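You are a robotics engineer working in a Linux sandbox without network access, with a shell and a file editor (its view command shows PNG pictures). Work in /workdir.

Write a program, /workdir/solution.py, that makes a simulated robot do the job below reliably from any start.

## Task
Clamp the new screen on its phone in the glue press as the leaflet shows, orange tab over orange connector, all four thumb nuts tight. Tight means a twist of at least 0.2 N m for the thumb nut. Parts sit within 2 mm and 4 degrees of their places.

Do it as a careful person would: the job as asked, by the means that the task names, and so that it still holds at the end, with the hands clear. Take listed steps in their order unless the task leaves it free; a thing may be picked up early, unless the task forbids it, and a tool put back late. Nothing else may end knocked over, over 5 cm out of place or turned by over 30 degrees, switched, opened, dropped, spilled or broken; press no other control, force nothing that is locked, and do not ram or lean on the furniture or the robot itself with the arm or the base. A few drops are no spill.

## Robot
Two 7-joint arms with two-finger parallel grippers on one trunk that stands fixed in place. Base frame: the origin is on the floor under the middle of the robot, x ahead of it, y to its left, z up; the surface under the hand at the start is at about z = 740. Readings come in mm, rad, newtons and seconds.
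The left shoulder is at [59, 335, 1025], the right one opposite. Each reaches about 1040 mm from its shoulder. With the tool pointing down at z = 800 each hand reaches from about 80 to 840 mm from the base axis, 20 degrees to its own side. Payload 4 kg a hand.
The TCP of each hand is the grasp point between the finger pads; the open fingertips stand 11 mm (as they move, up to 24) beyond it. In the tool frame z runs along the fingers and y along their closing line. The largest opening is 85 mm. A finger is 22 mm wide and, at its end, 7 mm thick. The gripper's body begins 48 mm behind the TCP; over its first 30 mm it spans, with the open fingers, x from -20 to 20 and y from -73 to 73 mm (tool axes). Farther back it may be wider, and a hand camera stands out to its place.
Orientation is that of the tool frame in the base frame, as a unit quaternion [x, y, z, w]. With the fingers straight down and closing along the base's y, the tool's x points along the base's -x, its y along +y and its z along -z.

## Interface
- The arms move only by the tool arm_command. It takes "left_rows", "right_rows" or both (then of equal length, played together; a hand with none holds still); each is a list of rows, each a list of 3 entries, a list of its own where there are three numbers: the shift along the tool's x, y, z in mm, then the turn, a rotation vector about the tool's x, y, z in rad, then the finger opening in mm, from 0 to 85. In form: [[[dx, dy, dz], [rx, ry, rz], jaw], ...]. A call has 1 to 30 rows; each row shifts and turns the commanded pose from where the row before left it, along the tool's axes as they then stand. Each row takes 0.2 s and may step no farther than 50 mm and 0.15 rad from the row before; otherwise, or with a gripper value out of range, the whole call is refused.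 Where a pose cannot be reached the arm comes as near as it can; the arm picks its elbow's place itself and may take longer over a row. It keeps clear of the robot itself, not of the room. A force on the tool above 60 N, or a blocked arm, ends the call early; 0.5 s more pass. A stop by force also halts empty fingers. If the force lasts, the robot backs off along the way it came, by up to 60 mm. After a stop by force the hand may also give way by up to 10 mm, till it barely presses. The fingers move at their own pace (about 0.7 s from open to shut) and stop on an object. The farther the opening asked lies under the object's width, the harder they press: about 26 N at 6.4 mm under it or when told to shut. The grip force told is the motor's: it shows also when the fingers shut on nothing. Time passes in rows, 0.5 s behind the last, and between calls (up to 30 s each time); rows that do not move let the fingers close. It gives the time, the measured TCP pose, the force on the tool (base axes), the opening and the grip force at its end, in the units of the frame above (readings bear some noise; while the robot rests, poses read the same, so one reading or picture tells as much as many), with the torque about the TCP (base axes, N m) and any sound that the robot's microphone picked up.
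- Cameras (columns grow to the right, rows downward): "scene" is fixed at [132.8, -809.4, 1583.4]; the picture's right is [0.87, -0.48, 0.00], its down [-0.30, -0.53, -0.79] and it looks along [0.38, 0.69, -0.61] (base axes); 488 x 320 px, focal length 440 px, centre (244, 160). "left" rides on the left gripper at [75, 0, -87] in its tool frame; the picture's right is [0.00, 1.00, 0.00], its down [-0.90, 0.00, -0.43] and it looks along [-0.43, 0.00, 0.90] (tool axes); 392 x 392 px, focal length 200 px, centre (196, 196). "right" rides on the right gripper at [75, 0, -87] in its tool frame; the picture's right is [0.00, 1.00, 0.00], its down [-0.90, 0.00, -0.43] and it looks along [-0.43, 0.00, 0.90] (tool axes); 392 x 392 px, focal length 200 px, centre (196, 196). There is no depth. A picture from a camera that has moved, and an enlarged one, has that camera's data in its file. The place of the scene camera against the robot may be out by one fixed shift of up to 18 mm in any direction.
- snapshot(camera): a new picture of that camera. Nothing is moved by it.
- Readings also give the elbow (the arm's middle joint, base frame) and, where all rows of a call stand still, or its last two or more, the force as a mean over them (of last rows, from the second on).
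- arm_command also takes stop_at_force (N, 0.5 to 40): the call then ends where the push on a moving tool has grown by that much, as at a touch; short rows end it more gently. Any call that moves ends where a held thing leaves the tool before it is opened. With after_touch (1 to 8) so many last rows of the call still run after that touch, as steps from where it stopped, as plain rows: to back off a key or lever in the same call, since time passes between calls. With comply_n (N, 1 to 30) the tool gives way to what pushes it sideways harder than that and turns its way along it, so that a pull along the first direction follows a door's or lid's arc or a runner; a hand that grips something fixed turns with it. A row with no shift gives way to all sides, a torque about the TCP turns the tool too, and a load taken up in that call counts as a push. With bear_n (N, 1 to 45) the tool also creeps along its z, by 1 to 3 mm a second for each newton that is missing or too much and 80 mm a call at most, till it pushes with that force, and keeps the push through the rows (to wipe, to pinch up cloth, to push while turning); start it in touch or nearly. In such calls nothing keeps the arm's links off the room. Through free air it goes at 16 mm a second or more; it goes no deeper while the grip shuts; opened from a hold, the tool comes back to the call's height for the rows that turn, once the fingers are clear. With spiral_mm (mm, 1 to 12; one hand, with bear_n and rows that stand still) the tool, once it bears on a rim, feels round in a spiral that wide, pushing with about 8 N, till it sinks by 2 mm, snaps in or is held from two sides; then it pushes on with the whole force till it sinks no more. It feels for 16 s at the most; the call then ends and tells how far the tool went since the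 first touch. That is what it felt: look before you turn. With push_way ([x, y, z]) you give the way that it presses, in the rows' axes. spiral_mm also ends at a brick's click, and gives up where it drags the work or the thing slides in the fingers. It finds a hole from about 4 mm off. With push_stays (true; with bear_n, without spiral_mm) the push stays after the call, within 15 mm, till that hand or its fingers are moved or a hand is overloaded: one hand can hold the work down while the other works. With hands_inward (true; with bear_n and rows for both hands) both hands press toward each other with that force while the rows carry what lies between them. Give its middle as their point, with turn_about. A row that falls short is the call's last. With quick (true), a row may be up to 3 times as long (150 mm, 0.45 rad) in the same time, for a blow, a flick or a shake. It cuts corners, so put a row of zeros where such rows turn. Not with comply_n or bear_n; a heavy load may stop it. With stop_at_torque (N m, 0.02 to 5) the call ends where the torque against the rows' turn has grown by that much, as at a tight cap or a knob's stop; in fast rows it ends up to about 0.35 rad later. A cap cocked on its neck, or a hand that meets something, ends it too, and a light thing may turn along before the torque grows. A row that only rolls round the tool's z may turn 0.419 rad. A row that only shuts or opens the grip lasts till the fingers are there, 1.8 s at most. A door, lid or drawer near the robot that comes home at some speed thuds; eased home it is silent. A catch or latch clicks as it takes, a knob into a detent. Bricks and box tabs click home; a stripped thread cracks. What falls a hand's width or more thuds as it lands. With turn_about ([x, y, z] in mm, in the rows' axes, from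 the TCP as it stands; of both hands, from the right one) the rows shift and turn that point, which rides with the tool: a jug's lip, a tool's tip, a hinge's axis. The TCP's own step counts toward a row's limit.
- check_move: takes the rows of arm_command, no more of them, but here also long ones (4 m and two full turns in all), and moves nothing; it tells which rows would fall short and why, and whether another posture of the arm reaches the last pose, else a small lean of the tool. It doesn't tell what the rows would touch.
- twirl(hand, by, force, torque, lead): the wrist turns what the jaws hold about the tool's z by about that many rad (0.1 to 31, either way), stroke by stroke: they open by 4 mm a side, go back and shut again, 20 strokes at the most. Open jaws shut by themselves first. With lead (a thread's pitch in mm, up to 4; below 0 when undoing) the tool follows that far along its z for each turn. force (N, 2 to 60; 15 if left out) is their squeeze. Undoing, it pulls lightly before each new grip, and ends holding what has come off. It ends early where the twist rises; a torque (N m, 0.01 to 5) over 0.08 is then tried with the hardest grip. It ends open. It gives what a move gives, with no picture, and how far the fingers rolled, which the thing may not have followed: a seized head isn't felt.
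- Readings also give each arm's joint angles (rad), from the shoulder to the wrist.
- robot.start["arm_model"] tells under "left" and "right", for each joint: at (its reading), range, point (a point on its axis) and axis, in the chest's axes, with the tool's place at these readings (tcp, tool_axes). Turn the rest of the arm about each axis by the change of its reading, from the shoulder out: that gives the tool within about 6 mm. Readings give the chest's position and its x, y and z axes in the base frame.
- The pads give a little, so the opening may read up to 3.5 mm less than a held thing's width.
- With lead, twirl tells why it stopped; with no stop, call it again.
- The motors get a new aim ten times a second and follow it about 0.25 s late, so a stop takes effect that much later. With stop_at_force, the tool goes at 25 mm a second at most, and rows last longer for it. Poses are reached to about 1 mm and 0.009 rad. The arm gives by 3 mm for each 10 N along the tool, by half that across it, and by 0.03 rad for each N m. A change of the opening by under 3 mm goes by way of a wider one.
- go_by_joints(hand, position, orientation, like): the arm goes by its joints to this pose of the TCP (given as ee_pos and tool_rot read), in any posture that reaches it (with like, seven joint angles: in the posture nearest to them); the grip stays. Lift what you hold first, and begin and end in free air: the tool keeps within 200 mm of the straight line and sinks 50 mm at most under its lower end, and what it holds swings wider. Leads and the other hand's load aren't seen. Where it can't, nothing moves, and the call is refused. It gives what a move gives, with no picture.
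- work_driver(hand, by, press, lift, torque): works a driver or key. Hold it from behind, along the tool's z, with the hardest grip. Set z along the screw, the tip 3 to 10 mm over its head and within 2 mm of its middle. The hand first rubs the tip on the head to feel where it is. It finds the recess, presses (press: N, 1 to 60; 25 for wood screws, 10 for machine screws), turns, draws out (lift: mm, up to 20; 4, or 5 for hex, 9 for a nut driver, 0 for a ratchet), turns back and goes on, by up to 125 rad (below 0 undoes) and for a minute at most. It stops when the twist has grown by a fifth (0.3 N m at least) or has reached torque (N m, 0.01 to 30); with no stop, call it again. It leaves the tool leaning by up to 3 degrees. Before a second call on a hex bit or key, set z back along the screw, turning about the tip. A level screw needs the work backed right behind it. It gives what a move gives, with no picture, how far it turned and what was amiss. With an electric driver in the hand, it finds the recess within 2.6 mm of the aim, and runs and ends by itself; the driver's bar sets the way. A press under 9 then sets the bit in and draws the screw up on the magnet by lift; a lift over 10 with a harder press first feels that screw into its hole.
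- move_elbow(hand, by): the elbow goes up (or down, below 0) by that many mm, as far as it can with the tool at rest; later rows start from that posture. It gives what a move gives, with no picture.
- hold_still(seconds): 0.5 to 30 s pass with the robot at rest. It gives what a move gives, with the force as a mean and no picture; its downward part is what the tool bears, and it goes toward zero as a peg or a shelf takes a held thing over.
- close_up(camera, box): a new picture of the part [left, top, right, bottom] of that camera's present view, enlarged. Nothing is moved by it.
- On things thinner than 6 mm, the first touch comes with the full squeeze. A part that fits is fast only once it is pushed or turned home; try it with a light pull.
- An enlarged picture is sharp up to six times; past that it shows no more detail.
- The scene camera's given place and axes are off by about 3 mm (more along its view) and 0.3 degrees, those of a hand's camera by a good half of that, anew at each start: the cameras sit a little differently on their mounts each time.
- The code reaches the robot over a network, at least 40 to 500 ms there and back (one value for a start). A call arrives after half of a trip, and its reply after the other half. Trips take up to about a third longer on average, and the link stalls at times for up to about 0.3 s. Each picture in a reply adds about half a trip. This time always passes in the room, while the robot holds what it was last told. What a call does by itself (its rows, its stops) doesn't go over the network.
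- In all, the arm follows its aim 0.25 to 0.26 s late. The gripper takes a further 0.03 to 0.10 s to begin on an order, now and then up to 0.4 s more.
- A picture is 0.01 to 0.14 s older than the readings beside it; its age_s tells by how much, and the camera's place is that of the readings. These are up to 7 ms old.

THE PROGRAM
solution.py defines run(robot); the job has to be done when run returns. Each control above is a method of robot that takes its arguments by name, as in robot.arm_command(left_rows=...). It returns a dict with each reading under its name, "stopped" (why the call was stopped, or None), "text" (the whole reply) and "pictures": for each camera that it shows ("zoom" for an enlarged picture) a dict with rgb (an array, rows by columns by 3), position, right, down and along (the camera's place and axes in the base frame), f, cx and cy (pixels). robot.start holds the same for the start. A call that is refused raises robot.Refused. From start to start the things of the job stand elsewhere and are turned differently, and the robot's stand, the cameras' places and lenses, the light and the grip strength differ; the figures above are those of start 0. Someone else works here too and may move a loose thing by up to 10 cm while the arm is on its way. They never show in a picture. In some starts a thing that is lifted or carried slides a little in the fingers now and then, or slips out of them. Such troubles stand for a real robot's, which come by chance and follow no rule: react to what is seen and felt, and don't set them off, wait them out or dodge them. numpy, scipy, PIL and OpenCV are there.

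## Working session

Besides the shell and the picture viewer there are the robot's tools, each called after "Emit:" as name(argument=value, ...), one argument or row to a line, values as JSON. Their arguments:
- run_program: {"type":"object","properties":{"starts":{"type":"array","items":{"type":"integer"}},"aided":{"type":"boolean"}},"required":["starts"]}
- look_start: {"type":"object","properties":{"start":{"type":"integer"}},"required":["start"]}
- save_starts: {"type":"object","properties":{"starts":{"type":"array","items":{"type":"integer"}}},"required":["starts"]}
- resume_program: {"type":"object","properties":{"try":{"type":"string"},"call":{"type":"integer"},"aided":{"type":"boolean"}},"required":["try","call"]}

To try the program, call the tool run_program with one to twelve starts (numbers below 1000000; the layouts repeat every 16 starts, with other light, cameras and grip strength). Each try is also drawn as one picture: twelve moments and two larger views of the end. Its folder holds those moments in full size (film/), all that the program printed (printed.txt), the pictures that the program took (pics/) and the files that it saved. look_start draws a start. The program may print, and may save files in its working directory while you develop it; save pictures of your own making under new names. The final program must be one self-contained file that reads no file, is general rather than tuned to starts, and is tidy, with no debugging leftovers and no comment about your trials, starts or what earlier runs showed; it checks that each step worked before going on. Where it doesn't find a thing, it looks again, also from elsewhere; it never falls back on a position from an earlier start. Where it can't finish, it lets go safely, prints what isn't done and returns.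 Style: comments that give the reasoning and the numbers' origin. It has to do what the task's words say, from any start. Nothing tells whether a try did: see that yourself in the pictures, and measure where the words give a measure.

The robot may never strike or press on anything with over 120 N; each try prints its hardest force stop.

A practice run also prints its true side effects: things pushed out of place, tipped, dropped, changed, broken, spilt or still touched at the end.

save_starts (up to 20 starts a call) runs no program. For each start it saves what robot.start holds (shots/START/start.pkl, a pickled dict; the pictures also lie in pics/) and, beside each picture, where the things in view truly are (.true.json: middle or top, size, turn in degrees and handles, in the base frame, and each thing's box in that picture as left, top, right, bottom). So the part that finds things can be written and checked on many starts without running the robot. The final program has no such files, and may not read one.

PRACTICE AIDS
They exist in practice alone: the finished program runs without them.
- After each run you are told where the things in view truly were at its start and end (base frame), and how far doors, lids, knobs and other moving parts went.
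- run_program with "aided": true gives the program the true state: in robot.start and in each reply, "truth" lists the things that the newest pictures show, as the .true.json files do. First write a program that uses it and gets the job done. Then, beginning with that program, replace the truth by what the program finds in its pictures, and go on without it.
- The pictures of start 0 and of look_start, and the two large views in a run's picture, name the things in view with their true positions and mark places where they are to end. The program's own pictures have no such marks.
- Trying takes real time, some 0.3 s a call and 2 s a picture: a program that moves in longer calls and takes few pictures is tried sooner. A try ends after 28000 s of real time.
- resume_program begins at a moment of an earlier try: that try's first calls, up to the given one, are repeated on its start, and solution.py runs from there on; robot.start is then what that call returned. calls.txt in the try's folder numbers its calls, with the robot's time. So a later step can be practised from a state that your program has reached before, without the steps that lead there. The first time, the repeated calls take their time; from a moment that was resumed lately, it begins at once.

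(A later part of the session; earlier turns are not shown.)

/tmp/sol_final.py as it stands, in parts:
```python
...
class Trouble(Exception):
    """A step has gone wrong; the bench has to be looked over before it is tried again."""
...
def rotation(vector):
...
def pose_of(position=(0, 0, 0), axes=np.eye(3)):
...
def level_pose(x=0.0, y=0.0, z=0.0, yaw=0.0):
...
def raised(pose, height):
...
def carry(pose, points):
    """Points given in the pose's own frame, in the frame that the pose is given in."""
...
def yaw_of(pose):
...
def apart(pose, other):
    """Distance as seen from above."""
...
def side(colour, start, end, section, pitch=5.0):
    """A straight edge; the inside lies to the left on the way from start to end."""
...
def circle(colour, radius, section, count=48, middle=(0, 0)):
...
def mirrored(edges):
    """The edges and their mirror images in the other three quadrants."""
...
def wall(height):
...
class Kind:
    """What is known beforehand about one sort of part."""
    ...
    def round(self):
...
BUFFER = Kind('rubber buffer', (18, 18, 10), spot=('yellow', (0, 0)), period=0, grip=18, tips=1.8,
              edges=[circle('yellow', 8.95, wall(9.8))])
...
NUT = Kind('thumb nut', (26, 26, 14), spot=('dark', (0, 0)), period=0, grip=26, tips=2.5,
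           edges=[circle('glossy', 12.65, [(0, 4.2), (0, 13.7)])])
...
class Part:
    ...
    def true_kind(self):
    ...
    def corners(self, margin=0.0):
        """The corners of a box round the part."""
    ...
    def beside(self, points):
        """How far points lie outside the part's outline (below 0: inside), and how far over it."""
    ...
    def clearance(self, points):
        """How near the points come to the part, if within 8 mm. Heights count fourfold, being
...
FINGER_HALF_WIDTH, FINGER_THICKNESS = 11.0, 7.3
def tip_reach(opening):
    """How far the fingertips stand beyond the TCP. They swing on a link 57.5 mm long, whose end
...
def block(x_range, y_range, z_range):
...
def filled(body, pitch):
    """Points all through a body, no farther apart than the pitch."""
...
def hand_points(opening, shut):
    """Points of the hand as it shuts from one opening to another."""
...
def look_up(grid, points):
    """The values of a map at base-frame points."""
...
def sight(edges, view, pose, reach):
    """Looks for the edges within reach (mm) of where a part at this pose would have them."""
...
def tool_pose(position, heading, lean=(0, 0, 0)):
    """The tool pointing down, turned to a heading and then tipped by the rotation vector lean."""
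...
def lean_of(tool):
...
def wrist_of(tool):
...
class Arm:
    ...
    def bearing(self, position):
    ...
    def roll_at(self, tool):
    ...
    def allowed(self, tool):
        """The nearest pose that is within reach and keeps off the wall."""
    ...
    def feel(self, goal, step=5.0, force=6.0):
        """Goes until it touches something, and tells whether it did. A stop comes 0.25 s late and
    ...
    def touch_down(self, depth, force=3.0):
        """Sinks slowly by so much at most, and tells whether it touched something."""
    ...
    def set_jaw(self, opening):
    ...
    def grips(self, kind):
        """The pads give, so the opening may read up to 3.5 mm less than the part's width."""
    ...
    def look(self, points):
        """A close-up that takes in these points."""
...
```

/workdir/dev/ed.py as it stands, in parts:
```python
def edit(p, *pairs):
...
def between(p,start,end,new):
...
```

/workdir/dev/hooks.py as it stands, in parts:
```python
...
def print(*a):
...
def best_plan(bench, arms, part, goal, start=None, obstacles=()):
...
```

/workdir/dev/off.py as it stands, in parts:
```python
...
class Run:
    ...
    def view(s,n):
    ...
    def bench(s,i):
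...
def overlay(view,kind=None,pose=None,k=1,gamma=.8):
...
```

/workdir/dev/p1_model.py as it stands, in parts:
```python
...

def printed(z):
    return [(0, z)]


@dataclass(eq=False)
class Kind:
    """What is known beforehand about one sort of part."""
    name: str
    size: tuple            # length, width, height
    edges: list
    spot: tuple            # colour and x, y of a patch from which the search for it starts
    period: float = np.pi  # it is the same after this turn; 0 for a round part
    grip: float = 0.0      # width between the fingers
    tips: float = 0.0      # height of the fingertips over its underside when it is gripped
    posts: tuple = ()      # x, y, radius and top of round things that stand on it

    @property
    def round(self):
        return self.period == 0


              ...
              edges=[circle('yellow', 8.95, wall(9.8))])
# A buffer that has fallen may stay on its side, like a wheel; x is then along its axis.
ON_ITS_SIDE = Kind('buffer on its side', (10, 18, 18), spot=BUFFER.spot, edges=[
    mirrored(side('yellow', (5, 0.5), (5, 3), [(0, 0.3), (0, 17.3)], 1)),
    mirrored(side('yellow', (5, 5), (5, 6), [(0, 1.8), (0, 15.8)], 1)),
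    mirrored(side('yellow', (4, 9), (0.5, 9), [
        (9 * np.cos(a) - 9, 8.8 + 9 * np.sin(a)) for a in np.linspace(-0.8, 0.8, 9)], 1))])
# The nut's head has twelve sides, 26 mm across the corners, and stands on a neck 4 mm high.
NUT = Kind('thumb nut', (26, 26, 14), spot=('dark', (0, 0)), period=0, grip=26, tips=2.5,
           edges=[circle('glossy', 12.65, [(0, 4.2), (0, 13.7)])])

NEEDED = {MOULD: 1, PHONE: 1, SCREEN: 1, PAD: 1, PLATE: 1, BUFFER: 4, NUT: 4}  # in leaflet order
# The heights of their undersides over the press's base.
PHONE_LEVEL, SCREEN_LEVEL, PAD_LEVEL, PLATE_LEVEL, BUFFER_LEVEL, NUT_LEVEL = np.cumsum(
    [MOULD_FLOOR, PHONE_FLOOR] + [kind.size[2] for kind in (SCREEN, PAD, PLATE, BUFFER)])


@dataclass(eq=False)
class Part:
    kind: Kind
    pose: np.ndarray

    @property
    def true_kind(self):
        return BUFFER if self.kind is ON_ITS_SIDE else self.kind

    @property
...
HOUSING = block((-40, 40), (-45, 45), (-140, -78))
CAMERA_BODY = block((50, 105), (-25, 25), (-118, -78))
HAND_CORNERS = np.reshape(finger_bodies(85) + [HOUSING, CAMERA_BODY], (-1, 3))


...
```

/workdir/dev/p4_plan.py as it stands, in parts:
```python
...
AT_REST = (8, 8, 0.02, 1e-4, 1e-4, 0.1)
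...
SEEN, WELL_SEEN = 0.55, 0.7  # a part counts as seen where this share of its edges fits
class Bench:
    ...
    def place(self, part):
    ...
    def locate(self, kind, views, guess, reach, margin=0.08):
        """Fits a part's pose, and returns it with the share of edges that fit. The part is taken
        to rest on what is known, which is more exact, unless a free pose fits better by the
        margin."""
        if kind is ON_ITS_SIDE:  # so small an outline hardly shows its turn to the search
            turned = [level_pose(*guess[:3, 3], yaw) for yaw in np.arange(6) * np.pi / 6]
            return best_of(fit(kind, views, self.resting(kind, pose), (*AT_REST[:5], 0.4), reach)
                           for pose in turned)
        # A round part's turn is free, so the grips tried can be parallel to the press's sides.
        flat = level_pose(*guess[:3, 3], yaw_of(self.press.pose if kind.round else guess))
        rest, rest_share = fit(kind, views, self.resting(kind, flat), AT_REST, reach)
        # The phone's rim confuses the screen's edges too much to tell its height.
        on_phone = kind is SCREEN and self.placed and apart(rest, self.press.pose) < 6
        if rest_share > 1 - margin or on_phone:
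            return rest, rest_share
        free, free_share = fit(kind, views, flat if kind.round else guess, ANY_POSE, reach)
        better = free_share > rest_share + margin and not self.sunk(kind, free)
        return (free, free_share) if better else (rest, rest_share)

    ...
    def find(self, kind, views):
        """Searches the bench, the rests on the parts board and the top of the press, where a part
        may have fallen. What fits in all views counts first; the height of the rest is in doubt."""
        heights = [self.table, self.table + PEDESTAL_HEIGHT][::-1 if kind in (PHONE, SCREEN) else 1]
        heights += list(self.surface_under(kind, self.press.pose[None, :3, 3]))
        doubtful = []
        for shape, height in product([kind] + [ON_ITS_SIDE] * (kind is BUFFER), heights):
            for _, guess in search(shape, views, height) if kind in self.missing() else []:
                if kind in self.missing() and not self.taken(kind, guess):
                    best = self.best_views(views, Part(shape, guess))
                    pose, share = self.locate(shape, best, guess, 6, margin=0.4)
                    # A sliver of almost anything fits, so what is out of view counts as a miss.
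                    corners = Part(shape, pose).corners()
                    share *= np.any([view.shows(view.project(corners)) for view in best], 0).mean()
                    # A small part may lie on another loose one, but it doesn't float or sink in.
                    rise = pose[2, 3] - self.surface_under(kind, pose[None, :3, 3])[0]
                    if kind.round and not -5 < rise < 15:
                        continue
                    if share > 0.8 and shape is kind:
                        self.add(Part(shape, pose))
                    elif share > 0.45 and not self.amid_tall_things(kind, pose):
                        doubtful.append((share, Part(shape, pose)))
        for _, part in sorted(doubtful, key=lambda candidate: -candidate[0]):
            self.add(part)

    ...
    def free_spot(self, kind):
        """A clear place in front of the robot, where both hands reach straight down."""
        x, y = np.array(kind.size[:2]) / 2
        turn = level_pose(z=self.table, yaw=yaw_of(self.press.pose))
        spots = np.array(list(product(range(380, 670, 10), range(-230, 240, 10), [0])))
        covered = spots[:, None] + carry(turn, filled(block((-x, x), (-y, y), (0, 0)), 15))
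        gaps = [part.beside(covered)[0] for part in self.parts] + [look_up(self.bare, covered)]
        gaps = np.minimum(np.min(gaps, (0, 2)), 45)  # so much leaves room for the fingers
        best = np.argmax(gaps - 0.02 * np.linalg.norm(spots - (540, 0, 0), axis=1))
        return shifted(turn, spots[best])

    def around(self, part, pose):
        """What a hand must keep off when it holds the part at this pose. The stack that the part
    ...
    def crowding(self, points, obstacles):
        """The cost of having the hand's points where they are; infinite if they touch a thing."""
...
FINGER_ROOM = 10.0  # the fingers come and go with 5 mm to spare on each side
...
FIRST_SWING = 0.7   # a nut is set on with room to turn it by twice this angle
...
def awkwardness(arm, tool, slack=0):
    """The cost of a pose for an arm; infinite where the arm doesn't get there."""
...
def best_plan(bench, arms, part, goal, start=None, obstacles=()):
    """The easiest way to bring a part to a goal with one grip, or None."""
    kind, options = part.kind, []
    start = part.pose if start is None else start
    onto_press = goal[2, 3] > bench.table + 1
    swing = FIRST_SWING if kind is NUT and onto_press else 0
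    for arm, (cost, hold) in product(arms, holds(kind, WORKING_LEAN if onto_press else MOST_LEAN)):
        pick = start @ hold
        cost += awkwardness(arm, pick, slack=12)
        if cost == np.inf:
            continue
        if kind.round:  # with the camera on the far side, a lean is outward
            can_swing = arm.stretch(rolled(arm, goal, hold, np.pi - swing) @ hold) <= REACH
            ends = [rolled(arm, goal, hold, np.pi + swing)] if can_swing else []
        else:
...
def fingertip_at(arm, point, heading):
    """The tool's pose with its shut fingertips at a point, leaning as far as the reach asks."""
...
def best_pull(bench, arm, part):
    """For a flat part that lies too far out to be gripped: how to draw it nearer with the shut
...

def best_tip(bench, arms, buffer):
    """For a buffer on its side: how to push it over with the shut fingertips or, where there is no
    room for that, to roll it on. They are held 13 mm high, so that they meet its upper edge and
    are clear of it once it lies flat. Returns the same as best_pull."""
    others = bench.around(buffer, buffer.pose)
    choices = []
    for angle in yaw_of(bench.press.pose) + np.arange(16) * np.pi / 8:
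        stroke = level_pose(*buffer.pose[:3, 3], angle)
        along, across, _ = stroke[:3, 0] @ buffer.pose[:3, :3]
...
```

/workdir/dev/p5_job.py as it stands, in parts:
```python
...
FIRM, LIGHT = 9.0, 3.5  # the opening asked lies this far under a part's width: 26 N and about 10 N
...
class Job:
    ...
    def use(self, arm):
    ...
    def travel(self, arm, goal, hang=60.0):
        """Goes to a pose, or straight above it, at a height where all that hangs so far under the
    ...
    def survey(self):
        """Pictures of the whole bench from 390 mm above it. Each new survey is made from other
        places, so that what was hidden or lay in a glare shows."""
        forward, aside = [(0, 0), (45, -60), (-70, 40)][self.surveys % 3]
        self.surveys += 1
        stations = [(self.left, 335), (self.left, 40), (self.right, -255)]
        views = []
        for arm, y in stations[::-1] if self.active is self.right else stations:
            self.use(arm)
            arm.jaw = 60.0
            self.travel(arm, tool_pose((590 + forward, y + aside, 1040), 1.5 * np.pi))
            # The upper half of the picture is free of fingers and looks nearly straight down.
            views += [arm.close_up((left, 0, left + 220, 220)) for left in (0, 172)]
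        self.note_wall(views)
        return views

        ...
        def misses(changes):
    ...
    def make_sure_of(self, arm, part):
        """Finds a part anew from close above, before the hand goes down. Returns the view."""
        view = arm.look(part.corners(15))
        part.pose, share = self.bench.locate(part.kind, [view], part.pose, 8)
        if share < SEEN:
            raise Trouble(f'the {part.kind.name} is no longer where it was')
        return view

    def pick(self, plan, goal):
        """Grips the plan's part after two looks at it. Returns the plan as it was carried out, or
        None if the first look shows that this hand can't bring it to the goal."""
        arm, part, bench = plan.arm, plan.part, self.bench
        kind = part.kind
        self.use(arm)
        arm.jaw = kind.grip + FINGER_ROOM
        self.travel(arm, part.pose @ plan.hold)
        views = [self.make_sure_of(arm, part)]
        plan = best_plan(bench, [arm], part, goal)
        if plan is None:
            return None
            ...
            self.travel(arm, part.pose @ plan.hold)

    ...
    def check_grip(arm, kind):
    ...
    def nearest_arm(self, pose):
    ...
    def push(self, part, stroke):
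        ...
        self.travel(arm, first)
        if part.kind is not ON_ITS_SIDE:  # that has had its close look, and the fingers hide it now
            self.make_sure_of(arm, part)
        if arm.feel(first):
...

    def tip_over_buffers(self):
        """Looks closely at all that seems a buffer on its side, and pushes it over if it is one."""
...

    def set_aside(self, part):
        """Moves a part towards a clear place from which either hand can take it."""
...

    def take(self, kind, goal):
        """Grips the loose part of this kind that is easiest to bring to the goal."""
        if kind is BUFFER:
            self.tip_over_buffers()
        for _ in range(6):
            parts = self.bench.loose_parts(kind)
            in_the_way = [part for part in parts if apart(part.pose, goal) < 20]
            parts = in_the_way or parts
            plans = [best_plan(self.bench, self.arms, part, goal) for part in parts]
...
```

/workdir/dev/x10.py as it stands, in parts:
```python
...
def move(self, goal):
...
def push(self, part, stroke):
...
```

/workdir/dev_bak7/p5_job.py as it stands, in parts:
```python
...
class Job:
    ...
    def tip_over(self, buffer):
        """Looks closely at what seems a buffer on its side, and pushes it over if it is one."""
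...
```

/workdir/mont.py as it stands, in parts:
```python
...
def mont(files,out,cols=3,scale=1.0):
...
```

```bash
cd /workdir; cat dev/off.py; cat dev/hooks.py; cat dev/ed.py; cat dev/lg.py; cat dev/rp.py; ls runs | grep -E '^03[0-2]'; ls runs/032*134* | head -20; ls runs/032*134*/pics | wc -l
```

```text
# offline access to a run's views and states
import sys,pickle,time,glob; sys.path.insert(0,'/workdir'); sys.path.insert(0,'/workdir/dev')
exec(''.join(open(f'/workdir/dev/{p}.py').read() for p in('p1_model','p2_vision','p3_arm','p4_plan','p5_job')))
from PIL import Image
from mont import mont
np.set_printoptions(precision=2,suppress=True,linewidth=170)
KINDS={k.name:k for k in (PRESS,BOARD,ON_ITS_SIDE,*NEEDED)}
def show(p): return f'{p[:3,3]} yaw {np.degrees(yaw_of(p)):.2f} tilt {np.degrees(p[:2,2])}'
class Run:
    def __init__(s,name):
        s.dir=glob.glob(f'/workdir/runs/{name}*')[0]; s.d=pickle.load(open(s.dir+'/log.pkl','rb')); s.log=s.d['log']; s.states=s.d['states']
        s.cams={}
        for h,c in s.d['cams'].items():
            s.cams[h]=Camera.__new__(Camera); vars(s.cams[h]).update(c)
    def view(s,n):
        d=s.d['views'][n]; v=View.__new__(View); v.camera=s.cams[d['hand']]; v.opening=d['opening']; v.rgb=d['rgb'].astype(np.float32)/np.float32(d['level'])
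        v.focus=d['focus']; v.centre=d['centre']; v.stated_tool=d['stated']; v.n=n
        v.hidden=np.unpackbits(d['hidden'])[:v.rgb.shape[0]*v.rgb.shape[1]].reshape(v.rgb.shape[:2]); return v
    def bench(s,i):
        st=s.states[i]; b=Bench(); up=lambda p:p and Part(KINDS[p[0]],p[1])
        b.table=st['table']; b.press=up(st['press']); b.board=up(st['board']); b.loose=[up(p) for p in st['loose']]; b.placed=[up(p) for p in st['placed']]
        big=lambda m:None if m is None else np.kron(m,np.ones((2,2)))
        b.room,b.bare=big(st['room']),big(st['bare']); return b
    def last_fit(s,n): return [l for l in s.log if l['views'][-1]==n][-1]
def overlay(view,kind=None,pose=None,k=1,gamma=.8):
    im=(255*np.clip(view.rgb*view.camera.level/255,0,1)**gamma).astype(np.uint8)
    im[view.hidden>0]=(im[view.hidden>0]*.8+[40,0,40]).astype(np.uint8)
    im=cv2.resize(im,None,fx=k,fy=k,interpolation=cv2.INTER_CUBIC)
    for e in (kind.edges if kind else []):
        s=sight(e,view,pose,.9)
        for u,m in zip(s.pixels,s.misses(pose)): cv2.circle(im,tuple(int(x) for x in np.round((u+.5)*k-.5)),1,(0,255,0) if abs(m)<.25 else (255,0,0),-1)
    cv2.putText(im,str(view.n),(4,14),0,.5,(255,255,0),1)
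    return Image.fromarray(im)
def sheet(run,ns,cols=3,k=1,out='/workdir/pics/m1.png'):
    ims=[]
    for n in ns:
        l=run.last_fit(n); ims.append(overlay(run.view(n),KINDS[l['kind']],l['pose'],k))
    mont(ims,out,cols,1)
if __name__=='__main__' and len(sys.argv)>3 and sys.argv[1]=='sheet':
    sheet(Run(sys.argv[2]),[int(a) for a in sys.argv[5:]],int(sys.argv[3]),float(sys.argv[4]))

# ================= development hooks (never in the final file) =================
import pickle, time as _time, traceback, os, base64
np.set_printoptions(precision=2, suppress=True, linewidth=200)
DEV = dict(calls=0, t=0.0, step='', log=[], t0=_time.time())
import builtins
_LOG = open('log.txt', 'w')
def lg(*a): builtins.print(*a, file=_LOG, flush=True)
def print(*a):
    lg(*a); builtins.print(f"[{DEV['calls']}]", str(a[0])[:95] if len(a) == 1 and not str(a[0]).startswith('Trace') else ' '.join(map(str, a)))
def _sh(p): return f'{p[:3,3]} yaw {np.degrees(yaw_of(p)):.2f} tilt {np.degrees(p[:2,2])}'
class _Robot:
    def __init__(s, r): s.r = r; s.start = r.start; s.Refused = r.Refused
    def __getattr__(s, n):
        f = getattr(s.r, n)
        def g(**k):
            DEV['calls'] += 1
            rep = f(**k)
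            if 'time_s' in rep: DEV['t'] = rep['time_s']
            if n not in ('close_up', 'snapshot'):
                h = k.get('hand') or ('left' if 'left_rows' in k else 'right')
                o = {a: b for a, b in k.items() if not a.endswith('rows')}
                rows = k.get(h + '_rows', [])
                st = rep['stopped']
                if VERBOSE or (st and 'as much as was asked' not in st) or n != 'arm_command':
                    lg(f"    #{DEV['calls']} t{DEV['t']:.1f} {n[:6]} {h[0]} n{len(rows)} {o} p{np.array(rep[h+'_ee_pos'])} w{rep[h+'_grip_width']} g{rep[h+'_grip_force']} F{np.array(rep[h+'_contact_force'])} T{np.array(rep[h+'_wrist_torque'])} el{np.round(rep[h+'_elbow'])} q7 {rep[h+'_joint angles'][6]}", (st or '')[:110], {a: b for a, b in rep.items() if not a.startswith(('left', 'right', 'chest', 'time_s', 'text', 'stopped', 'pictures', 'truth'))} or '')
            return rep
        return g
_follow = Arm.follow_aim
def follow_aim(self, changes, cut):
    a = self.aim
    for c in changes: a = nudged(a, c)
    if VERBOSE > 1: lg('        err', self.pose[:3, 3] - a[:3, 3], change_between(a, self.pose)[3:] * 1e3)
    _follow(self, changes, cut)
Arm.follow_aim = follow_aim
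_close_up = Arm.close_up
def close_up(self, box):
    v = _close_up(self, box); v.n = DEV['calls']; v.hand = self.name
    return v
Arm.close_up = close_up
_fit = fit
def fit(kind, views, guess, spread, reach=7.0):
    pose, share = _fit(kind, views, guess, spread, reach)
    if VERBOSE or share < 0.7: lg(f"   fit {kind.name} v{[v.n for v in views]} {_sh(pose)} share {share:.2f} moved {change_between(guess,pose)[:3]}")
    DEV['log'].append(dict(step=DEV['step'], kind=kind.name, views=[v.n for v in views], guess=guess, spread=spread, reach=reach, pose=pose, share=share))
    for v in views:
        if not getattr(v, 'saved', False):
            v.saved = True
            DEV.setdefault('views', {})[v.n] = dict(rgb=np.round(v.rgb * v.camera.level).astype(np.uint8), level=v.camera.level, focus=v.focus, centre=v.centre, stated=v.stated_tool, hidden=np.packbits(v.hidden), opening=v.opening, hand=v.hand)
    return pose, share
_best_plan = best_plan
def best_plan(bench, arms, part, goal, start=None, obstacles=()):
    p = _best_plan(bench, arms, part, goal, start, obstacles)
    if (VERBOSE or p is None) and start is None: lg('   plan', part.kind.name, part.pose[:2,3], p and f'{p.arm.name} cost {p.cost:.2f} lean {np.degrees(np.linalg.norm(lean_of(p.hold))):.0f} hold {p.hold[:3,3]} rolls {p.arm.roll_at(part.pose@p.hold):.2f} {p.arm.roll_at(p.goal@p.hold):.2f}')
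    return p
_touch = Job.touch
def touch(self, arm, spot, heading):
    h = _touch(self, arm, spot, heading); lg('   touched', round(h - spot[2], 2)); return h
Job.touch = touch
_KINDS = {k.name: k for k in (PRESS, BOARD, ON_ITS_SIDE, *NEEDED)}
def _state(job):
    b = job.bench; pk = lambda p: p and (p.kind.name, p.pose)
    d = {k: v for k, v in vars(job).items() if k not in ('robot', 'arms', 'left', 'right', 'bench', 'active', 'carrying')}
    return dict(job=d, table=b.table, press=pk(b.press), board=pk(b.board), loose=[pk(p) for p in b.loose], placed=[pk(p) for p in b.placed],
                room=None if b.room is None else np.clip(b.room, -100, 100)[::2, ::2].astype(np.int8), bare=None if b.bare is None else np.clip(b.bare, -100, 120)[::2, ::2].astype(np.int8),
                active=job.active and job.active.name, arms=[dict(jaw=a.jaw, cam=dict(vars(a.camera)), lens={k: (v[:, :1, :1] if k == 'rgb' else v) for k, v in a.lens.items()}) for a in job.arms], calls=DEV['calls'])
def _restore(job, s):
    b = job.bench; up = lambda p: p and Part(_KINDS[p[0]], p[1])
    vars(job).update(s['job']); b.table = s['table']; b.press = up(s['press']); b.board = up(s['board']); b.loose = [up(p) for p in s['loose']]; b.placed = [up(p) for p in s['placed']]
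    big = lambda m: None if m is None else np.kron(m, np.ones((2, 2)))
    b.room, b.bare = big(s['room']), big(s['bare'])
    job.active = s['active'] and getattr(job, s['active'])
    for a, d in zip(job.arms, s['arms']): a.jaw = d['jaw']; vars(a.camera).update(d['cam'])
    DEV['calls'] = s['calls']
_steps = Job.steps
STATES = {}
def _dump(job):
    pickle.dump(dict(log=DEV['log'], views=DEV.get('views', {}), states=STATES, cams={a.name: dict(vars(a.camera)) for a in job.arms}), open('log.pkl', 'wb'))
def steps(self):
    DEV['job'] = self
    if RESUME: _restore(self, RESUME[1])
    for i, (name, step) in enumerate(_steps(self)):
        if RESUME and i < RESUME[0]: continue
        if i > UNTIL: return
        def wrapped_step(i=i, name=name, step=step):
            DEV['step'] = f'{i} {name}'; STATES.setdefault(i, _state(self))
            lg(f"== {i} {name} call {DEV['calls']} t {DEV['t']:.0f} real {_time.time()-DEV['t0']:.0f} cpu {_time.process_time():.0f}")
            try:
                r = step()
            except Trouble as e:
                lg('  TROUBLE', e, 'call', DEV['calls']); raise
            STATES[i + 1] = _state(self)
            if i == 0:
                lg('  table', round(self.bench.table, 2), 'mounts', [change_between(NOMINAL_MOUNT, a.camera.mount) * [1, 1, 1, 1e3, 1e3, 1e3] for a in self.arms], 'wall', self.left.wall)
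                for p in self.bench.parts: lg('  ', p.kind.name, _sh(p.pose))
            elif self.bench.placed and i < 15: lg('   ->', self.bench.placed[-1].kind.name, change_between(self.bench.press.pose, self.bench.placed[-1].pose)[:3], _sh(self.bench.placed[-1].pose))
            return r
        yield name, wrapped_step
Job.steps = steps
_run = run
def run(robot):
    if RESUME and 'left' not in robot.start.get('pictures', {}):
        robot.start['pictures'] = {n: dict(d['lens'], rgb=np.zeros((392, 392, 3))) for n, d in zip(('left', 'right'), RESUME[1]['arms'])}
    try:
        _run(_Robot(robot))
    except Exception:
        print(traceback.format_exc()[-(1500 if 'given up' not in traceback.format_exc() else 22):])
    finally:
        print(f"END call {DEV['calls']} t {DEV['t']:.0f} real {_time.time()-DEV['t0']:.0f}")
        if 'job' in DEV: _dump(DEV['job'])
def edit(p, *pairs):
    p='/workdir/dev/'+p+'.py'; s=open(p).read()
    for a,b in zip(pairs[::2],pairs[1::2]):
        assert s.count(a)==1,(p,s.count(a),a[:80])
        s=s.replace(a,b)
    open(p,'w').write(s)
def between(p,start,end,new):
    p='/workdir/dev/'+p+'.py'; s=open(p).read()
    assert s.count(start)==1,(p,s.count(start),start)
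    i=s.index(start); j=s.index(end,i+1) if end else len(s)
    open(p,'w').write(s[:i]+new+s[j:])
"""lg.py run from_call to_call [width]: compact log; runs of settle moves are folded"""
import sys,re,glob
f=glob.glob(f'/workdir/runs/{sys.argv[1]}*/log.txt')[0]; a,b=int(sys.argv[2]),int(sys.argv[3]); w=int(sys.argv[4]) if len(sys.argv)>4 else 125
cur=0; n=0; last=''
for l in open(f):
    m=re.match(r'\s+#(\d+)',l)
    if m: cur=int(m[1])
    if not a<=cur<=b: continue
    l=l.strip().replace('arm_co ','').replace(' {}','')
    l=re.sub(r"\{'stop_at_force': ([0-9.]+)\}",lambda m:'f'+m[1][:4],l); l=re.sub(r" el\[[^]]*\] q7 [-0-9.]+",'',l); l=re.sub(r"'push_way': \[[^]]*\]",'',l)
    l=l.replace('stopped in row','ROW'); l=re.sub(r"\((left|right) hand\): the force on the tool changed.*",'',l); l=re.sub(r' t[0-9.]+ ',' ',l,count=1)
    if 'T' not in sys.argv[5:]: l=re.sub(r" T\[[^]]*\]",'',l)
    l=re.sub(' +',' ',l)
    if re.search(r' n1 f3 p',l): n+=1; last=l; continue
    if n: print(f'(settle x{n})',last[:w]); n=0
    print(l[:w])
"""Replay of the search on the pictures of a run that has no log."""
import sys,json,importlib.util,numpy as np
from PIL import Image
np.set_printoptions(precision=1,suppress=True,linewidth=200)
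def load(path='/workdir/solution.py'):
    sp=importlib.util.spec_from_file_location('S',path); S=importlib.util.module_from_spec(sp); sys.modules['S']=S; sp.loader.exec_module(S); return S
def pic(run,name):
    j=json.load(open(f'/workdir/runs/{run}/pics/{name}.json')); j['rgb']=np.array(Image.open(f'/workdir/runs/{run}/pics/{name}.png').convert('RGB')); return j
def views(S,run,ns,hands,opening=60):
    out=[]
    for n,h in zip(ns,hands):
        p0=pic(run,'000_'+{'l':'left','r':'right'}[h]); cam=S.Camera(p0,S.stated_tool(p0))
        out.append(S.View(pic(run,f'{n:03d}_zoom'),cam,opening))
    return out
def show(S,b):
    for p in b.parts: print('  ',p.kind.name,p.pose[:3,3],round(np.degrees(S.yaw_of(p.pose))),np.degrees(p.pose[:2,2]))
030_start110
030_start111
030_start112
030_start113
030_start114
030_start115
030_start116
030_start117
030_start118
030_start119
030_start120
030_start121
031_start122
031_start123
031_start124
031_start125
031_start126
031_start127
031_start128
031_start129
031_start130
031_start131
031_start132
031_start133
032_start134
032_start135
032_start136
032_start137
032_start138
032_start139
032_start140
032_start141
032_start142
032_start143
032_start144
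032_start145
calls.txt
film
film.png
log.pkl
log.txt
pics
printed.txt
solution.py
414
```

```bash
cd /workdir; for s in 134 135 136 137 140 142 143; do echo "== $s"; grep -nE "DROP|thread|nut" runs/032_start$s/log.txt | grep -v "fit thumb" | tail -8 | cut -c1-150; done
cat > dev/t30.py <<'E'
from off import *
# list views with nut fits after the last nut drop
for s in (134,135,136,137,140,142,143):
    r=Run(f'032_start{s}')
    L=[l for l in r.log if l['kind']=='thumb nut']
    seen=[]
    for l in L:
        if l['views'][-1] not in seen: seen.append(l['views'][-1])
    print(s,seen[-30:])
E
cd dev; python3 t30.py
```

```text
== 134
547:  TROUBLE a thumb nut does not take the thread call 730
548:nuts: a thumb nut does not take the thread
607:== 11 set the nuts on the studs call 746 t 1418 real 2461 cpu 216
608:  TROUBLE a thumb nut does not take the thread call 848
609:nuts: a thumb nut does not take the thread
634:== 11 set the nuts on the studs call 865 t 1678 real 2795 cpu 227
635:  TROUBLE a thumb nut does not take the thread call 970
636:nuts: a thumb nut does not take the thread
== 135
265:  TROUBLE a thumb nut does not take the thread call 744
266:nuts: a thumb nut does not take the thread
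311:== 14 set the nuts on the studs call 760 t 1357 real 2314 cpu 144
312:  TROUBLE no thumb nut is found call 760
313:nuts: no thumb nut is found
328:== 14 set the nuts on the studs call 771 t 1378 real 2339 cpu 150
330:  TROUBLE a thumb nut does not take the thread call 870
331:nuts: a thumb nut does not take the thread
== 136
771:  TROUBLE a thumb nut does not take the thread call 840
772:nuts: a thumb nut does not take the thread
805:== 13 set the nuts on the studs call 857 t 1640 real 2977 cpu 383
808:  TROUBLE a thumb nut does not take the thread call 959
809:nuts: a thumb nut does not take the thread
841:== 13 set the nuts on the studs call 975 t 1893 real 3338 cpu 395
844:  TROUBLE a thumb nut does not take the thread call 1061
845:nuts: a thumb nut does not take the thread
== 137
508:  TROUBLE a thumb nut does not take the thread call 752
509:nuts: a thumb nut does not take the thread
549:== 14 set the nuts on the studs call 768 t 1556 real 2765 cpu 310
550:  TROUBLE no thumb nut is found call 768
551:nuts: no thumb nut is found
566:== 14 set the nuts on the studs call 779 t 1576 real 2786 cpu 314
569:  TROUBLE a thumb nut does not take the thread call 886
570:nuts: a thumb nut does not take the thread
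== 140
363:  TROUBLE a thumb nut does not take the thread call 559
364:nuts: a thumb nut does not take the thread
408:== 12 set the nuts on the studs call 575 t 1190 real 2432 cpu 228
411:  TROUBLE a thumb nut does not take the thread call 663
412:nuts: a thumb nut does not take the thread
431:== 12 set the nuts on the studs call 679 t 1445 real 2832 cpu 238
434:  TROUBLE a thumb nut does not take the thread call 774
435:nuts: a thumb nut does not take the thread
== 142
489:  TROUBLE a thumb nut does not take the thread call 649
490:nuts: a thumb nut does not take the thread
499:== 14 set the nuts on the studs call 665 t 1323 real 2515 cpu 300
501:  TROUBLE a thumb nut does not take the thread call 775
502:nuts: a thumb nut does not take the thread
509:== 14 set the nuts on the studs call 791 t 1585 real 2888 cpu 309
511:  TROUBLE a thumb nut does not take the thread call 895
512:nuts: a thumb nut does not take the thread
== 143
513:  TROUBLE no thumb nut is found call 558
514:nuts: no thumb nut is found
547:== 14 set the nuts on the studs call 569 t 940 real 1646 cpu 175
548:  TROUBLE no thumb nut is found call 569
549:nuts: no thumb nut is found
607:== 14 set the nuts on the studs call 580 t 958 real 1670 cpu 182
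608:  TROUBLE no thumb nut is found call 580
609:nuts: no thumb nut is found
134 [764, 771, 782, 792, 800, 809, 817, 829, 842, 848, 860, 859, 864, 868, 870, 880, 882, 888, 895, 902, 913, 924, 932, 943, 953, 961, 970, 982, 986, 985]
135 [654, 663, 671, 679, 688, 700, 706, 717, 727, 737, 744, 757, 767, 770, 773, 775, 780, 782, 789, 796, 805, 814, 822, 833, 844, 857, 863, 870, 883, 882]
136 [869, 883, 893, 899, 908, 919, 927, 935, 943, 952, 959, 971, 972, 968, 978, 981, 987, 989, 995, 1002, 1010, 1016, 1022, 1032, 1039, 1046, 1052, 1061, 1074, 1070]
137 [680, 696, 702, 710, 716, 724, 731, 740, 752, 763, 760, 764, 768, 776, 781, 784, 790, 792, 803, 812, 819, 825, 831, 842, 855, 866, 876, 886, 898, 897]
140 [593, 602, 608, 614, 628, 634, 641, 650, 656, 663, 675, 678, 674, 682, 684, 690, 692, 698, 708, 717, 726, 736, 747, 754, 762, 768, 774, 786, 785, 789]
142 [669, 675, 677, 690, 697, 708, 714, 723, 731, 742, 754, 766, 775, 787, 793, 795, 801, 803, 812, 824, 835, 843, 849, 855, 865, 877, 886, 895, 906, 911]
143 [466, 468, 478, 480, 494, 493, 498, 499, 490, 501, 503, 510, 512, 521, 523, 528, 530, 544, 540, 547, 554, 551, 565, 566, 562, 569, 576, 573, 588, 591]
```

```bash
cd /workdir/dev; cat > t30.py <<'E'
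from off import *
ims=[]
for s in (134,135,136,137,140,142):
    r=Run(f'032_start{s}')
    L=[l for l in r.log if l['kind']=='thumb nut' and l['reach']==8 and len(l['views'])==1 and tuple(l['spread'])==AT_REST]
    print(s,[(l['views'][0],round(l['share'],2),round(l['pose'][2,3])) for l in L])
    for l in (L[0],L[-1],L[-2]):
        v=r.view(l['views'][0]); im=overlay(v,None,None,1,gamma=1)
        ims.append(im.resize((240,240)))
mont(ims,'/workdir/pics/m1.png',6,1)
E
python3 t30.py
```

```text
134 [(503, np.float64(1.0), 740), (525, np.float64(0.71), 785), (634, np.float64(0.98), 740), (749, np.float64(0.98), 740), (868, np.float64(1.0), 740)]
135 [(201, np.float64(1.0), 740), (408, np.float64(1.0), 740), (428, np.float64(0.96), 740), (454, np.float64(1.0), 740), (478, np.float64(1.0), 740), (507, np.float64(0.98), 740), (527, np.float64(0.98), 740), (645, np.float64(0.98), 740), (773, np.float64(1.0), 740)]
136 [(516, np.float64(0.94), 740), (540, np.float64(0.92), 740), (558, np.float64(0.75), 740), (581, np.float64(0.98), 740), (603, np.float64(1.0), 740), (625, np.float64(0.94), 740), (741, np.float64(0.96), 740), (859, np.float64(0.98), 740), (978, np.float64(0.96), 740)]
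137 [(457, np.float64(1.0), 740), (478, np.float64(0.96), 740), (498, np.float64(0.96), 740), (518, np.float64(0.96), 740), (550, np.float64(0.9), 740), (654, np.float64(0.96), 740), (781, np.float64(0.92), 740)]
140 [(327, np.float64(1.0), 740), (348, np.float64(1.0), 740), (370, np.float64(1.0), 785), (470, np.float64(0.98), 740), (578, np.float64(0.98), 740), (682, np.float64(1.0), 740)]
142 [(368, np.float64(1.0), 740), (394, np.float64(1.0), 740), (415, np.float64(1.0), 740), (438, np.float64(0.98), 740), (459, np.float64(0.96), 740), (493, np.float64(0.69), 740), (554, np.float64(0.98), 740), (667, np.float64(0.96), 740), (793, np.float64(0.98), 740)]
```

View /workdir/pics/m1.png

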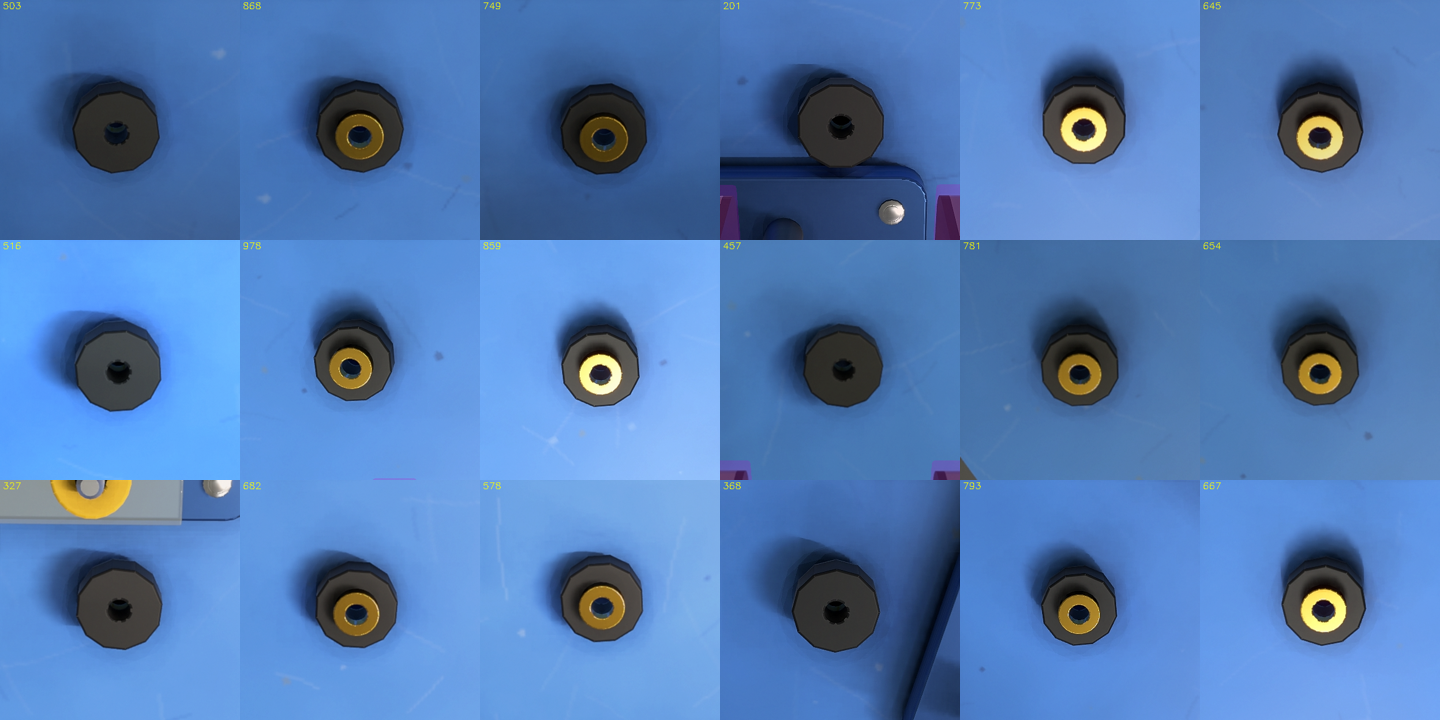

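```bash
cd /workdir/dev; cat > /tmp/e1.py <<'E'
import sys; sys.path.insert(0,'/workdir/dev')
from ed import *
edit('p1_model',
'''def printed(z):
    return [(0, z)]
''','''def printed(z):
    return [(0, z)]


def wheel(colour, thickness, radius):
    """The edges of a disc that stands on its rim, with x along its axis."""
    x, axis = thickness / 2, radius - 0.2
    rim = [(radius * (np.cos(a) - 1), axis + radius * np.sin(a)) for a in np.linspace(-0.8, 0.8, 9)]
    edges = [side(colour, (x - 1, radius), (0.5, radius), rim, 1)]
    for first, last in np.multiply([(0.06, 0.33), (0.55, 0.67)], radius):
        rise = np.sqrt(axis ** 2 - ((first + last) / 2) ** 2)
        edges.append(side(colour, (x, first), (x, last), [(0, axis - rise), (0, axis + rise)], 1))
    return [mirrored(piece) for piece in edges]
''',
'''    posts: tuple = ()      # x, y, radius and top of round things that stand on it
''','''    posts: tuple = ()      # x, y, radius and top of round things that stand on it
    upright: object = None  # if this is the shape of a fallen part: the kind of that part
''',
'''# A buffer that has fallen may stay on its side, like a wheel; x is then along its axis.
ON_ITS_SIDE = Kind('buffer on its side', (10, 18, 18), spot=BUFFER.spot, edges=[
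    mirrored(side('yellow', (5, 0.5), (5, 3), [(0, 0.3), (0, 17.3)], 1)),
    mirrored(side('yellow', (5, 5), (5, 6), [(0, 1.8), (0, 15.8)], 1)),
    mirrored(side('yellow', (4, 9), (0.5, 9), [
        (9 * np.cos(a) - 9, 8.8 + 9 * np.sin(a)) for a in np.linspace(-0.8, 0.8, 9)], 1))])
''','',
'''           edges=[circle('glossy', 12.65, [(0, 4.2), (0, 13.7)])])
''','''           edges=[circle('glossy', 12.65, [(0, 4.2), (0, 13.7)])])
# What has fallen may stay on its side, like a wheel; x is then along its axis, towards a nut's
# neck. A nut may also land on its head, and then shows its neck as a brass ring.
ON_SIDE = {
    BUFFER: Kind('buffer on its side', (10, 18, 18), wheel('yellow', 10, 9), BUFFER.spot,
                 upright=BUFFER),
    NUT: Kind('nut on its side', (18, 26, 26), wheel('glossy', 9.5, 12.65) + [
        side('yellow', (8.95, -3), (8.95, 3), [(0, 5.9), (0, 19.2)], 0.6)],
              NUT.spot, period=2 * np.pi, upright=NUT)}
NUT_ON_HEAD = Kind('nut on its head', NUT.size, spot=NUT.spot, period=0, grip=26, tips=1.5,
                   edges=[circle('glossy', 12.65, wall(9.5)), circle('yellow', 6.9, printed(13.7))],
                   upright=NUT)
''',
'''        return BUFFER if self.kind is ON_ITS_SIDE else self.kind
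''','''        return self.kind.upright or self.kind
''',
'''CAMERA_BODY = block((50, 105), (-25, 25), (-118, -78))
''','''CAMERA_BODY = block((50, 105), (-25, 25), (-118, -78))
LAST_LINK = block((-50, 50), (-50, 50), (-360, -140))
''')
edit('p4_plan',
'''        if kind is ON_ITS_SIDE:  # so small an outline hardly shows its turn to the search
            turned = [level_pose(*guess[:3, 3], yaw) for yaw in np.arange(6) * np.pi / 6]
''','''        if kind in ON_SIDE.values():  # so small an outline hardly shows its turn to the search
            turned = [level_pose(*guess[:3, 3], yaw) for yaw in np.arange(0, kind.period, np.pi / 6)]
''',
'''product([kind] + [ON_ITS_SIDE] * (kind is BUFFER), heights):''','''product([kind, ON_SIDE[kind]] if kind.round else [kind], heights):''',
'''        gaps = np.minimum(np.min(gaps, (0, 2)), 45)  # so much leaves room for the fingers
''','''        if kind is NUT_ON_HEAD:  # to turn it over, the whole hand has to come down low
            gaps += [self.press.beside(covered)[0] - 60, look_up(self.room, covered) - 100]
        gaps = np.minimum(np.min(gaps, (0, 2)), 45)  # so much leaves room for the fingers
''',
'''    swing = FIRST_SWING if kind is NUT and onto_press else 0
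''','''    if onto_press and kind is NUT_ON_HEAD:  # it wouldn't take the thread
        return None
    swing = FIRST_SWING if kind is NUT and onto_press else 0
''')
between('p4_plan','def best_tip(',None,'''def best_tip(bench, arms, part):
    """For a buffer or a nut on its side: how to push it over with the shut fingertips or, where
    there is no room for that, to roll it on. They are held 3 mm higher than it is when upright, so
    that they meet its upper edge and are clear of it once it is over. Returns the same as
    best_pull."""
    others = bench.around(part, part.pose)
    _, width, height = part.true_kind.size
    back = width / 2 + 15
    choices = []
    for angle in yaw_of(bench.press.pose) + np.arange(16) * np.pi / 8:
        stroke = level_pose(*part.pose[:3, 3], angle)
        along, across, _ = stroke[:3, 0] @ part.pose[:3, :3]
        if abs(along) > 0.55:  # it lands half its height and half its width farther on
            way, cost = (back + 8) * stroke[:3, 0], 3 * (1 - abs(along))
            cost += 6 * (part.true_kind is NUT and along < 0)  # on its head
            landing = level_pose((height + width) / 2 * np.sign(along), 0, 1.5)
            after = Part(part.true_kind, part.pose @ landing)
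        else:
            after = Part(part.kind, part.pose @ level_pose(0, 45 * np.sign(across), 1.5))
            way = (back + 31) * stroke[:3, 0]
            cost = 20 + 3 * abs(along) - apart(after.pose, bench.press.pose) / 20
        room = min([8] + [other.clearance(after.corners(-2)) for other in others])
        for arm, aside, quarter in product(arms, (0, -5, 5, -9, 9), range(4)) if room > 0 else ():
            first = fingertip_at(arm, carry(stroke, (-back, aside, height + 3)),
                                 angle + quarter * np.pi / 2)
            first = raised(first, -13 * np.linalg.norm(lean_of(first)))  # their mean height counts
            total = cost - room / 2 + abs(aside) / 6 + awkwardness(arm, first, slack=30)
            total += 0.1 * abs(arm.roll_at(first) - np.pi)
            hand = carry(first, hand_points(0, 0))
            for share in (0, 0.5, 1) if total < np.inf else ():
                total += bench.crowding(hand + share * way, others)
            if total < np.inf:
                choices.append((total, arm, first, way))
    return min(choices, key=lambda choice: choice[0])[1:] if choices else None


def quarter_turn(front, middle):
    """The tool's first and last pose for turning a nut forward by a quarter, in the nut's frame.
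    The side that lies so far in front comes to be the underside; the middle of the head, at first
    so high, stays over its place. The tool leans back by 55 degrees and then forward by 35, with
    the camera underneath. Each time a corner of the fingertips is 1.3 mm over the bench."""
    lean = np.radians(55)
    tips = (front - 1.3 - FINGER_HALF_WIDTH * np.cos(lean), 0,
            1.3 + FINGER_HALF_WIDTH * np.sin(lean))
    first = tool_pose(tips, np.pi, (0, -lean, 0)) @ level_pose(z=-tip_reach(NUT.grip))
    return first, pose_of((-middle, 0, front), rotation((0, np.pi / 2, 0))) @ first


# From its head onto its side, and from there onto its neck.
QUARTER_TURNS = np.array([quarter_turn(12.55, 4.75), quarter_turn(8.95, 12.55)])


def best_turn(bench, arms, nut):
    """For a nut on its head: the arm that can turn it over, and that arm's poses, or None."""
    others = [other for other in bench.parts if other is not nut]
    points = np.vstack([hand_points(NUT.grip + FINGER_ROOM, NUT.grip), filled(LAST_LINK, 25)])
    choices = []
    for arm, yaw in product(arms, np.arange(24) * np.pi / 12):
        turns, cost = level_pose(*nut.pose[:3, 3], yaw) @ QUARTER_TURNS, 0
        for tool in turns.reshape(-1, 4, 4):
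            cost += awkwardness(arm, raised(tool, 30))
            cost += max(-arm.side * wrist_of(tool)[1] - 100, 0) / 20  # near the other arm's place
            if cost < np.inf:
                hand = carry(tool, points)
                clear = look_up(bench.room, hand).min() > 0
                cost += bench.crowding(hand, others) if clear else np.inf
        if cost < np.inf:
            choices.append((cost, arm, turns))
    return min(choices, key=lambda choice: choice[0])[1:] if choices else None
''')
edit('p5_job',
'''            raise Trouble(f'the {part.kind.name} is no longer where it was')
        return view
''','''            raise Trouble(f'the {part.kind.name} is no longer where it was')
        if part.kind is NUT:  # on its head it has nearly the same outline
            pose, share = self.bench.locate(NUT_ON_HEAD, [view], part.pose, 4)
            if share > WELL_SEEN:
                part.kind, part.pose = NUT_ON_HEAD, pose
        return view
''',
'''        kind = part.kind
        self.use(arm)
        arm.jaw = kind.grip + FINGER_ROOM
        self.travel(arm, part.pose @ plan.hold)
        views = [self.make_sure_of(arm, part)]
        plan = best_plan(bench, [arm], part, goal)
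''','''        self.use(arm)
        arm.jaw = part.kind.grip + FINGER_ROOM
        self.travel(arm, part.pose @ plan.hold)
        views = [self.make_sure_of(arm, part)]
        kind, plan = part.kind, best_plan(bench, [arm], part, goal)
''',
'''        if part.kind is not ON_ITS_SIDE:  # that has had its close look, and the fingers hide it now
''','''        if not part.kind.upright:  # a fallen one has had its close look, and the fingers hide it now
''',
'''        if kind is BUFFER:
            self.tip_over_buffers()
        for _ in range(6):
            parts''','''        for _ in range(6):
            if kind.round:
                self.right_fallen_parts()
            parts''',
'''        self.tip_over_buffers()
        for part in [''','''        self.right_fallen_parts()
        for part in [''')
between('p5_job','    def tip_over_buffers(self):','    def set_aside(self, part):','''    def tip_over(self, part):
        """Looks closely at what seems to lie on its side, and pushes it over if it does."""
        arm, spot = self.nearest_arm(part.pose), part.pose[:3, 3]
        self.use(arm)
        arm.jaw = 60.0
        # The camera is turned away from the press, so that it sees under the plate's edge.
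        dx, dy, _ = self.bench.press.pose[:3, 3] - spot
        roll = np.clip((np.arctan2(dy, dx) - arm.bearing(spot)) % (2 * np.pi), 1.0, 5.3)
        self.travel(arm, arm.allowed(tool_pose(spot, arm.bearing(spot) + roll)))
        views = [arm.look(part.corners(20))]
        flat, flat_share = self.bench.locate(part.true_kind, views, part.pose, 8)
        part.pose, share = self.bench.locate(part.kind, views, part.pose, 8)
        if share > max(flat_share, SEEN):
            self.push(part, best_tip(self.bench, self.arms, part))
        else:
            part.kind, part.pose = part.true_kind, flat

    def turn_over(self, nut):
        """Takes a nut that lies on its head to a clear place, and rights it there in two grips."""
        self.set_aside(nut)
        choice = best_turn(self.bench, self.arms, nut)
        if choice is None:
            raise Trouble('there is no room to turn a thumb nut over')
        arm, turns = choice
        self.use(arm)
        arm.jaw = NUT.grip + FINGER_ROOM
        self.travel(arm, turns[0, 0])
        for first, last in turns:
            arm.move(raised(first, 30))
            if arm.feel(first, step=3, force=4):
                arm.rise(1.3)
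            arm.set_jaw(NUT.grip - FIRM)
            arm.rise(30)
            self.check_grip(arm, NUT)
            arm.move(raised(last, 30))
            self.check_grip(arm, NUT)
            if not arm.feel(raised(last, 3)):
                arm.touch_down(6)
            arm.set_jaw(NUT.grip + FINGER_ROOM)
            arm.rise(30)
        nut.kind = NUT  # whether it does stand is seen when it is picked up

    def right_fallen_parts(self):
        for _ in range(8):
            part = next((part for part in self.bench.loose if part.kind.upright), None)
            if part is None:
                return
            (self.turn_over if part.kind is NUT_ON_HEAD else self.tip_over)(part)

''')
E
python3 /tmp/e1.py; sed -i 's/(PRESS, BOARD, ON_ITS_SIDE, \*NEEDED)/(PRESS, BOARD, NUT_ON_HEAD, *ON_SIDE.values(), *NEEDED)/' hooks.py; sed -i 's/(PRESS,BOARD,ON_ITS_SIDE,\*NEEDED)/(PRESS,BOARD,NUT_ON_HEAD,*ON_SIDE.values(),*NEEDED)/' off.py
grep -n ON_ITS_SIDE p*.py hooks.py off.py; awk 'length>100{print FILENAME": "FNR": "length}' p?_*.py
cat > t31.py <<'E'
from off import *
import os
res=[]
for d in sorted(glob.glob('/workdir/runs/03[2]*')+glob.glob('/workdir/runs/028*')):
    if not os.path.exists(d+'/log.pkl'): continue
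    r=Run(os.path.basename(d)); b=r.bench(max(r.states))
    L=[l for l in r.log if l['kind']=='thumb nut' and l['reach']==8 and len(l['views'])==1 and tuple(l['spread'])==AT_REST]
    out=[]
    for l in L:
        v=r.view(l['views'][0]); p,s=b.locate(NUT_ON_HEAD,[v],l['pose'],4)
        out.append(f'{s:.2f}')
        if s>.7:
            e=sight(NUT_ON_HEAD.edges[1],v,p,.9); res.append((np.median(e.misses(p)),np.median(sight(NUT_ON_HEAD.edges[0],v,p,.9).misses(p)),p[2,3]-b.table))
    print(d[-3:],*out)
print(np.array(res))
E
python3 t31.py
```

```text
p4_plan.py: 78: 101
p5_job.py: 331: 101
100 0.47 0.49 0.44 0.43
101 0.50 0.44 0.47 0.43
102 0.44 0.50 0.46 0.45
103 0.43 0.43 0.45 0.45 0.42
104 0.50 0.47 0.43 0.36 0.44
105 0.49 0.50 0.49 0.44
106 0.42 0.45 0.48 0.44
107 0.49 0.44 0.50 0.42 0.50
108 0.49 0.45 0.45 0.45
109 0.49 0.50 0.48 0.43
t98 0.45 0.42 0.45 0.44
t99 0.50 0.45 0.48 0.44
134 0.44 0.88 0.91 0.89 0.91
135 0.50 0.50 0.43 0.43 0.47 0.48 0.93 0.83 0.78
136 0.42 0.46 0.38 0.43 0.46 0.92 0.75 0.79 0.93
137 0.43 0.48 0.48 0.44 0.82 0.88 0.85
138 0.43 0.46 0.43 0.48
139 0.50 0.49 0.43 0.45 0.45 0.46
140 0.43 0.50 0.89 0.91 0.97 0.95
141 0.50 0.42 0.43 0.43 0.50 0.49 0.50 0.50
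142 0.50 0.43 0.43 0.90 0.50 0.43 0.94 0.84 1.00
143 0.44 0.42 0.44 0.44
144 0.46 0.50 0.49 0.49 0.50
145 0.50 0.44 0.50 0.50 0.47
[[ 0.06  0.01 45.57]
 [-0.05 -0.05  0.  ]
 [-0.08 -0.06  0.  ]
 [-0.06 -0.06  0.  ]
 [ 0.06 -0.07 -0.  ]
 [ 0.07 -0.05 -0.  ]
 [ 0.1  -0.03 -0.  ]
 [ 0.07  0.   -0.  ]
 [-0.01 -0.01  2.19]
 [-0.01  0.01  2.27]
 [ 0.01 -0.03  0.  ]
 [ 0.06 -0.03 -0.  ]
 [ 0.01 -0.01 -0.  ]
 [-0.    0.01  0.  ]
 [-0.02 -0.   45.13]
 [-0.05 -0.09  0.  ]
 [-0.01 -0.02  0.  ]
 [-0.04 -0.04  0.  ]
 [-0.08 -0.06  0.  ]
 [-0.03 -0.05  0.  ]
 [ 0.07 -0.03 -0.  ]
 [ 0.03 -0.04 -0.  ]]
```

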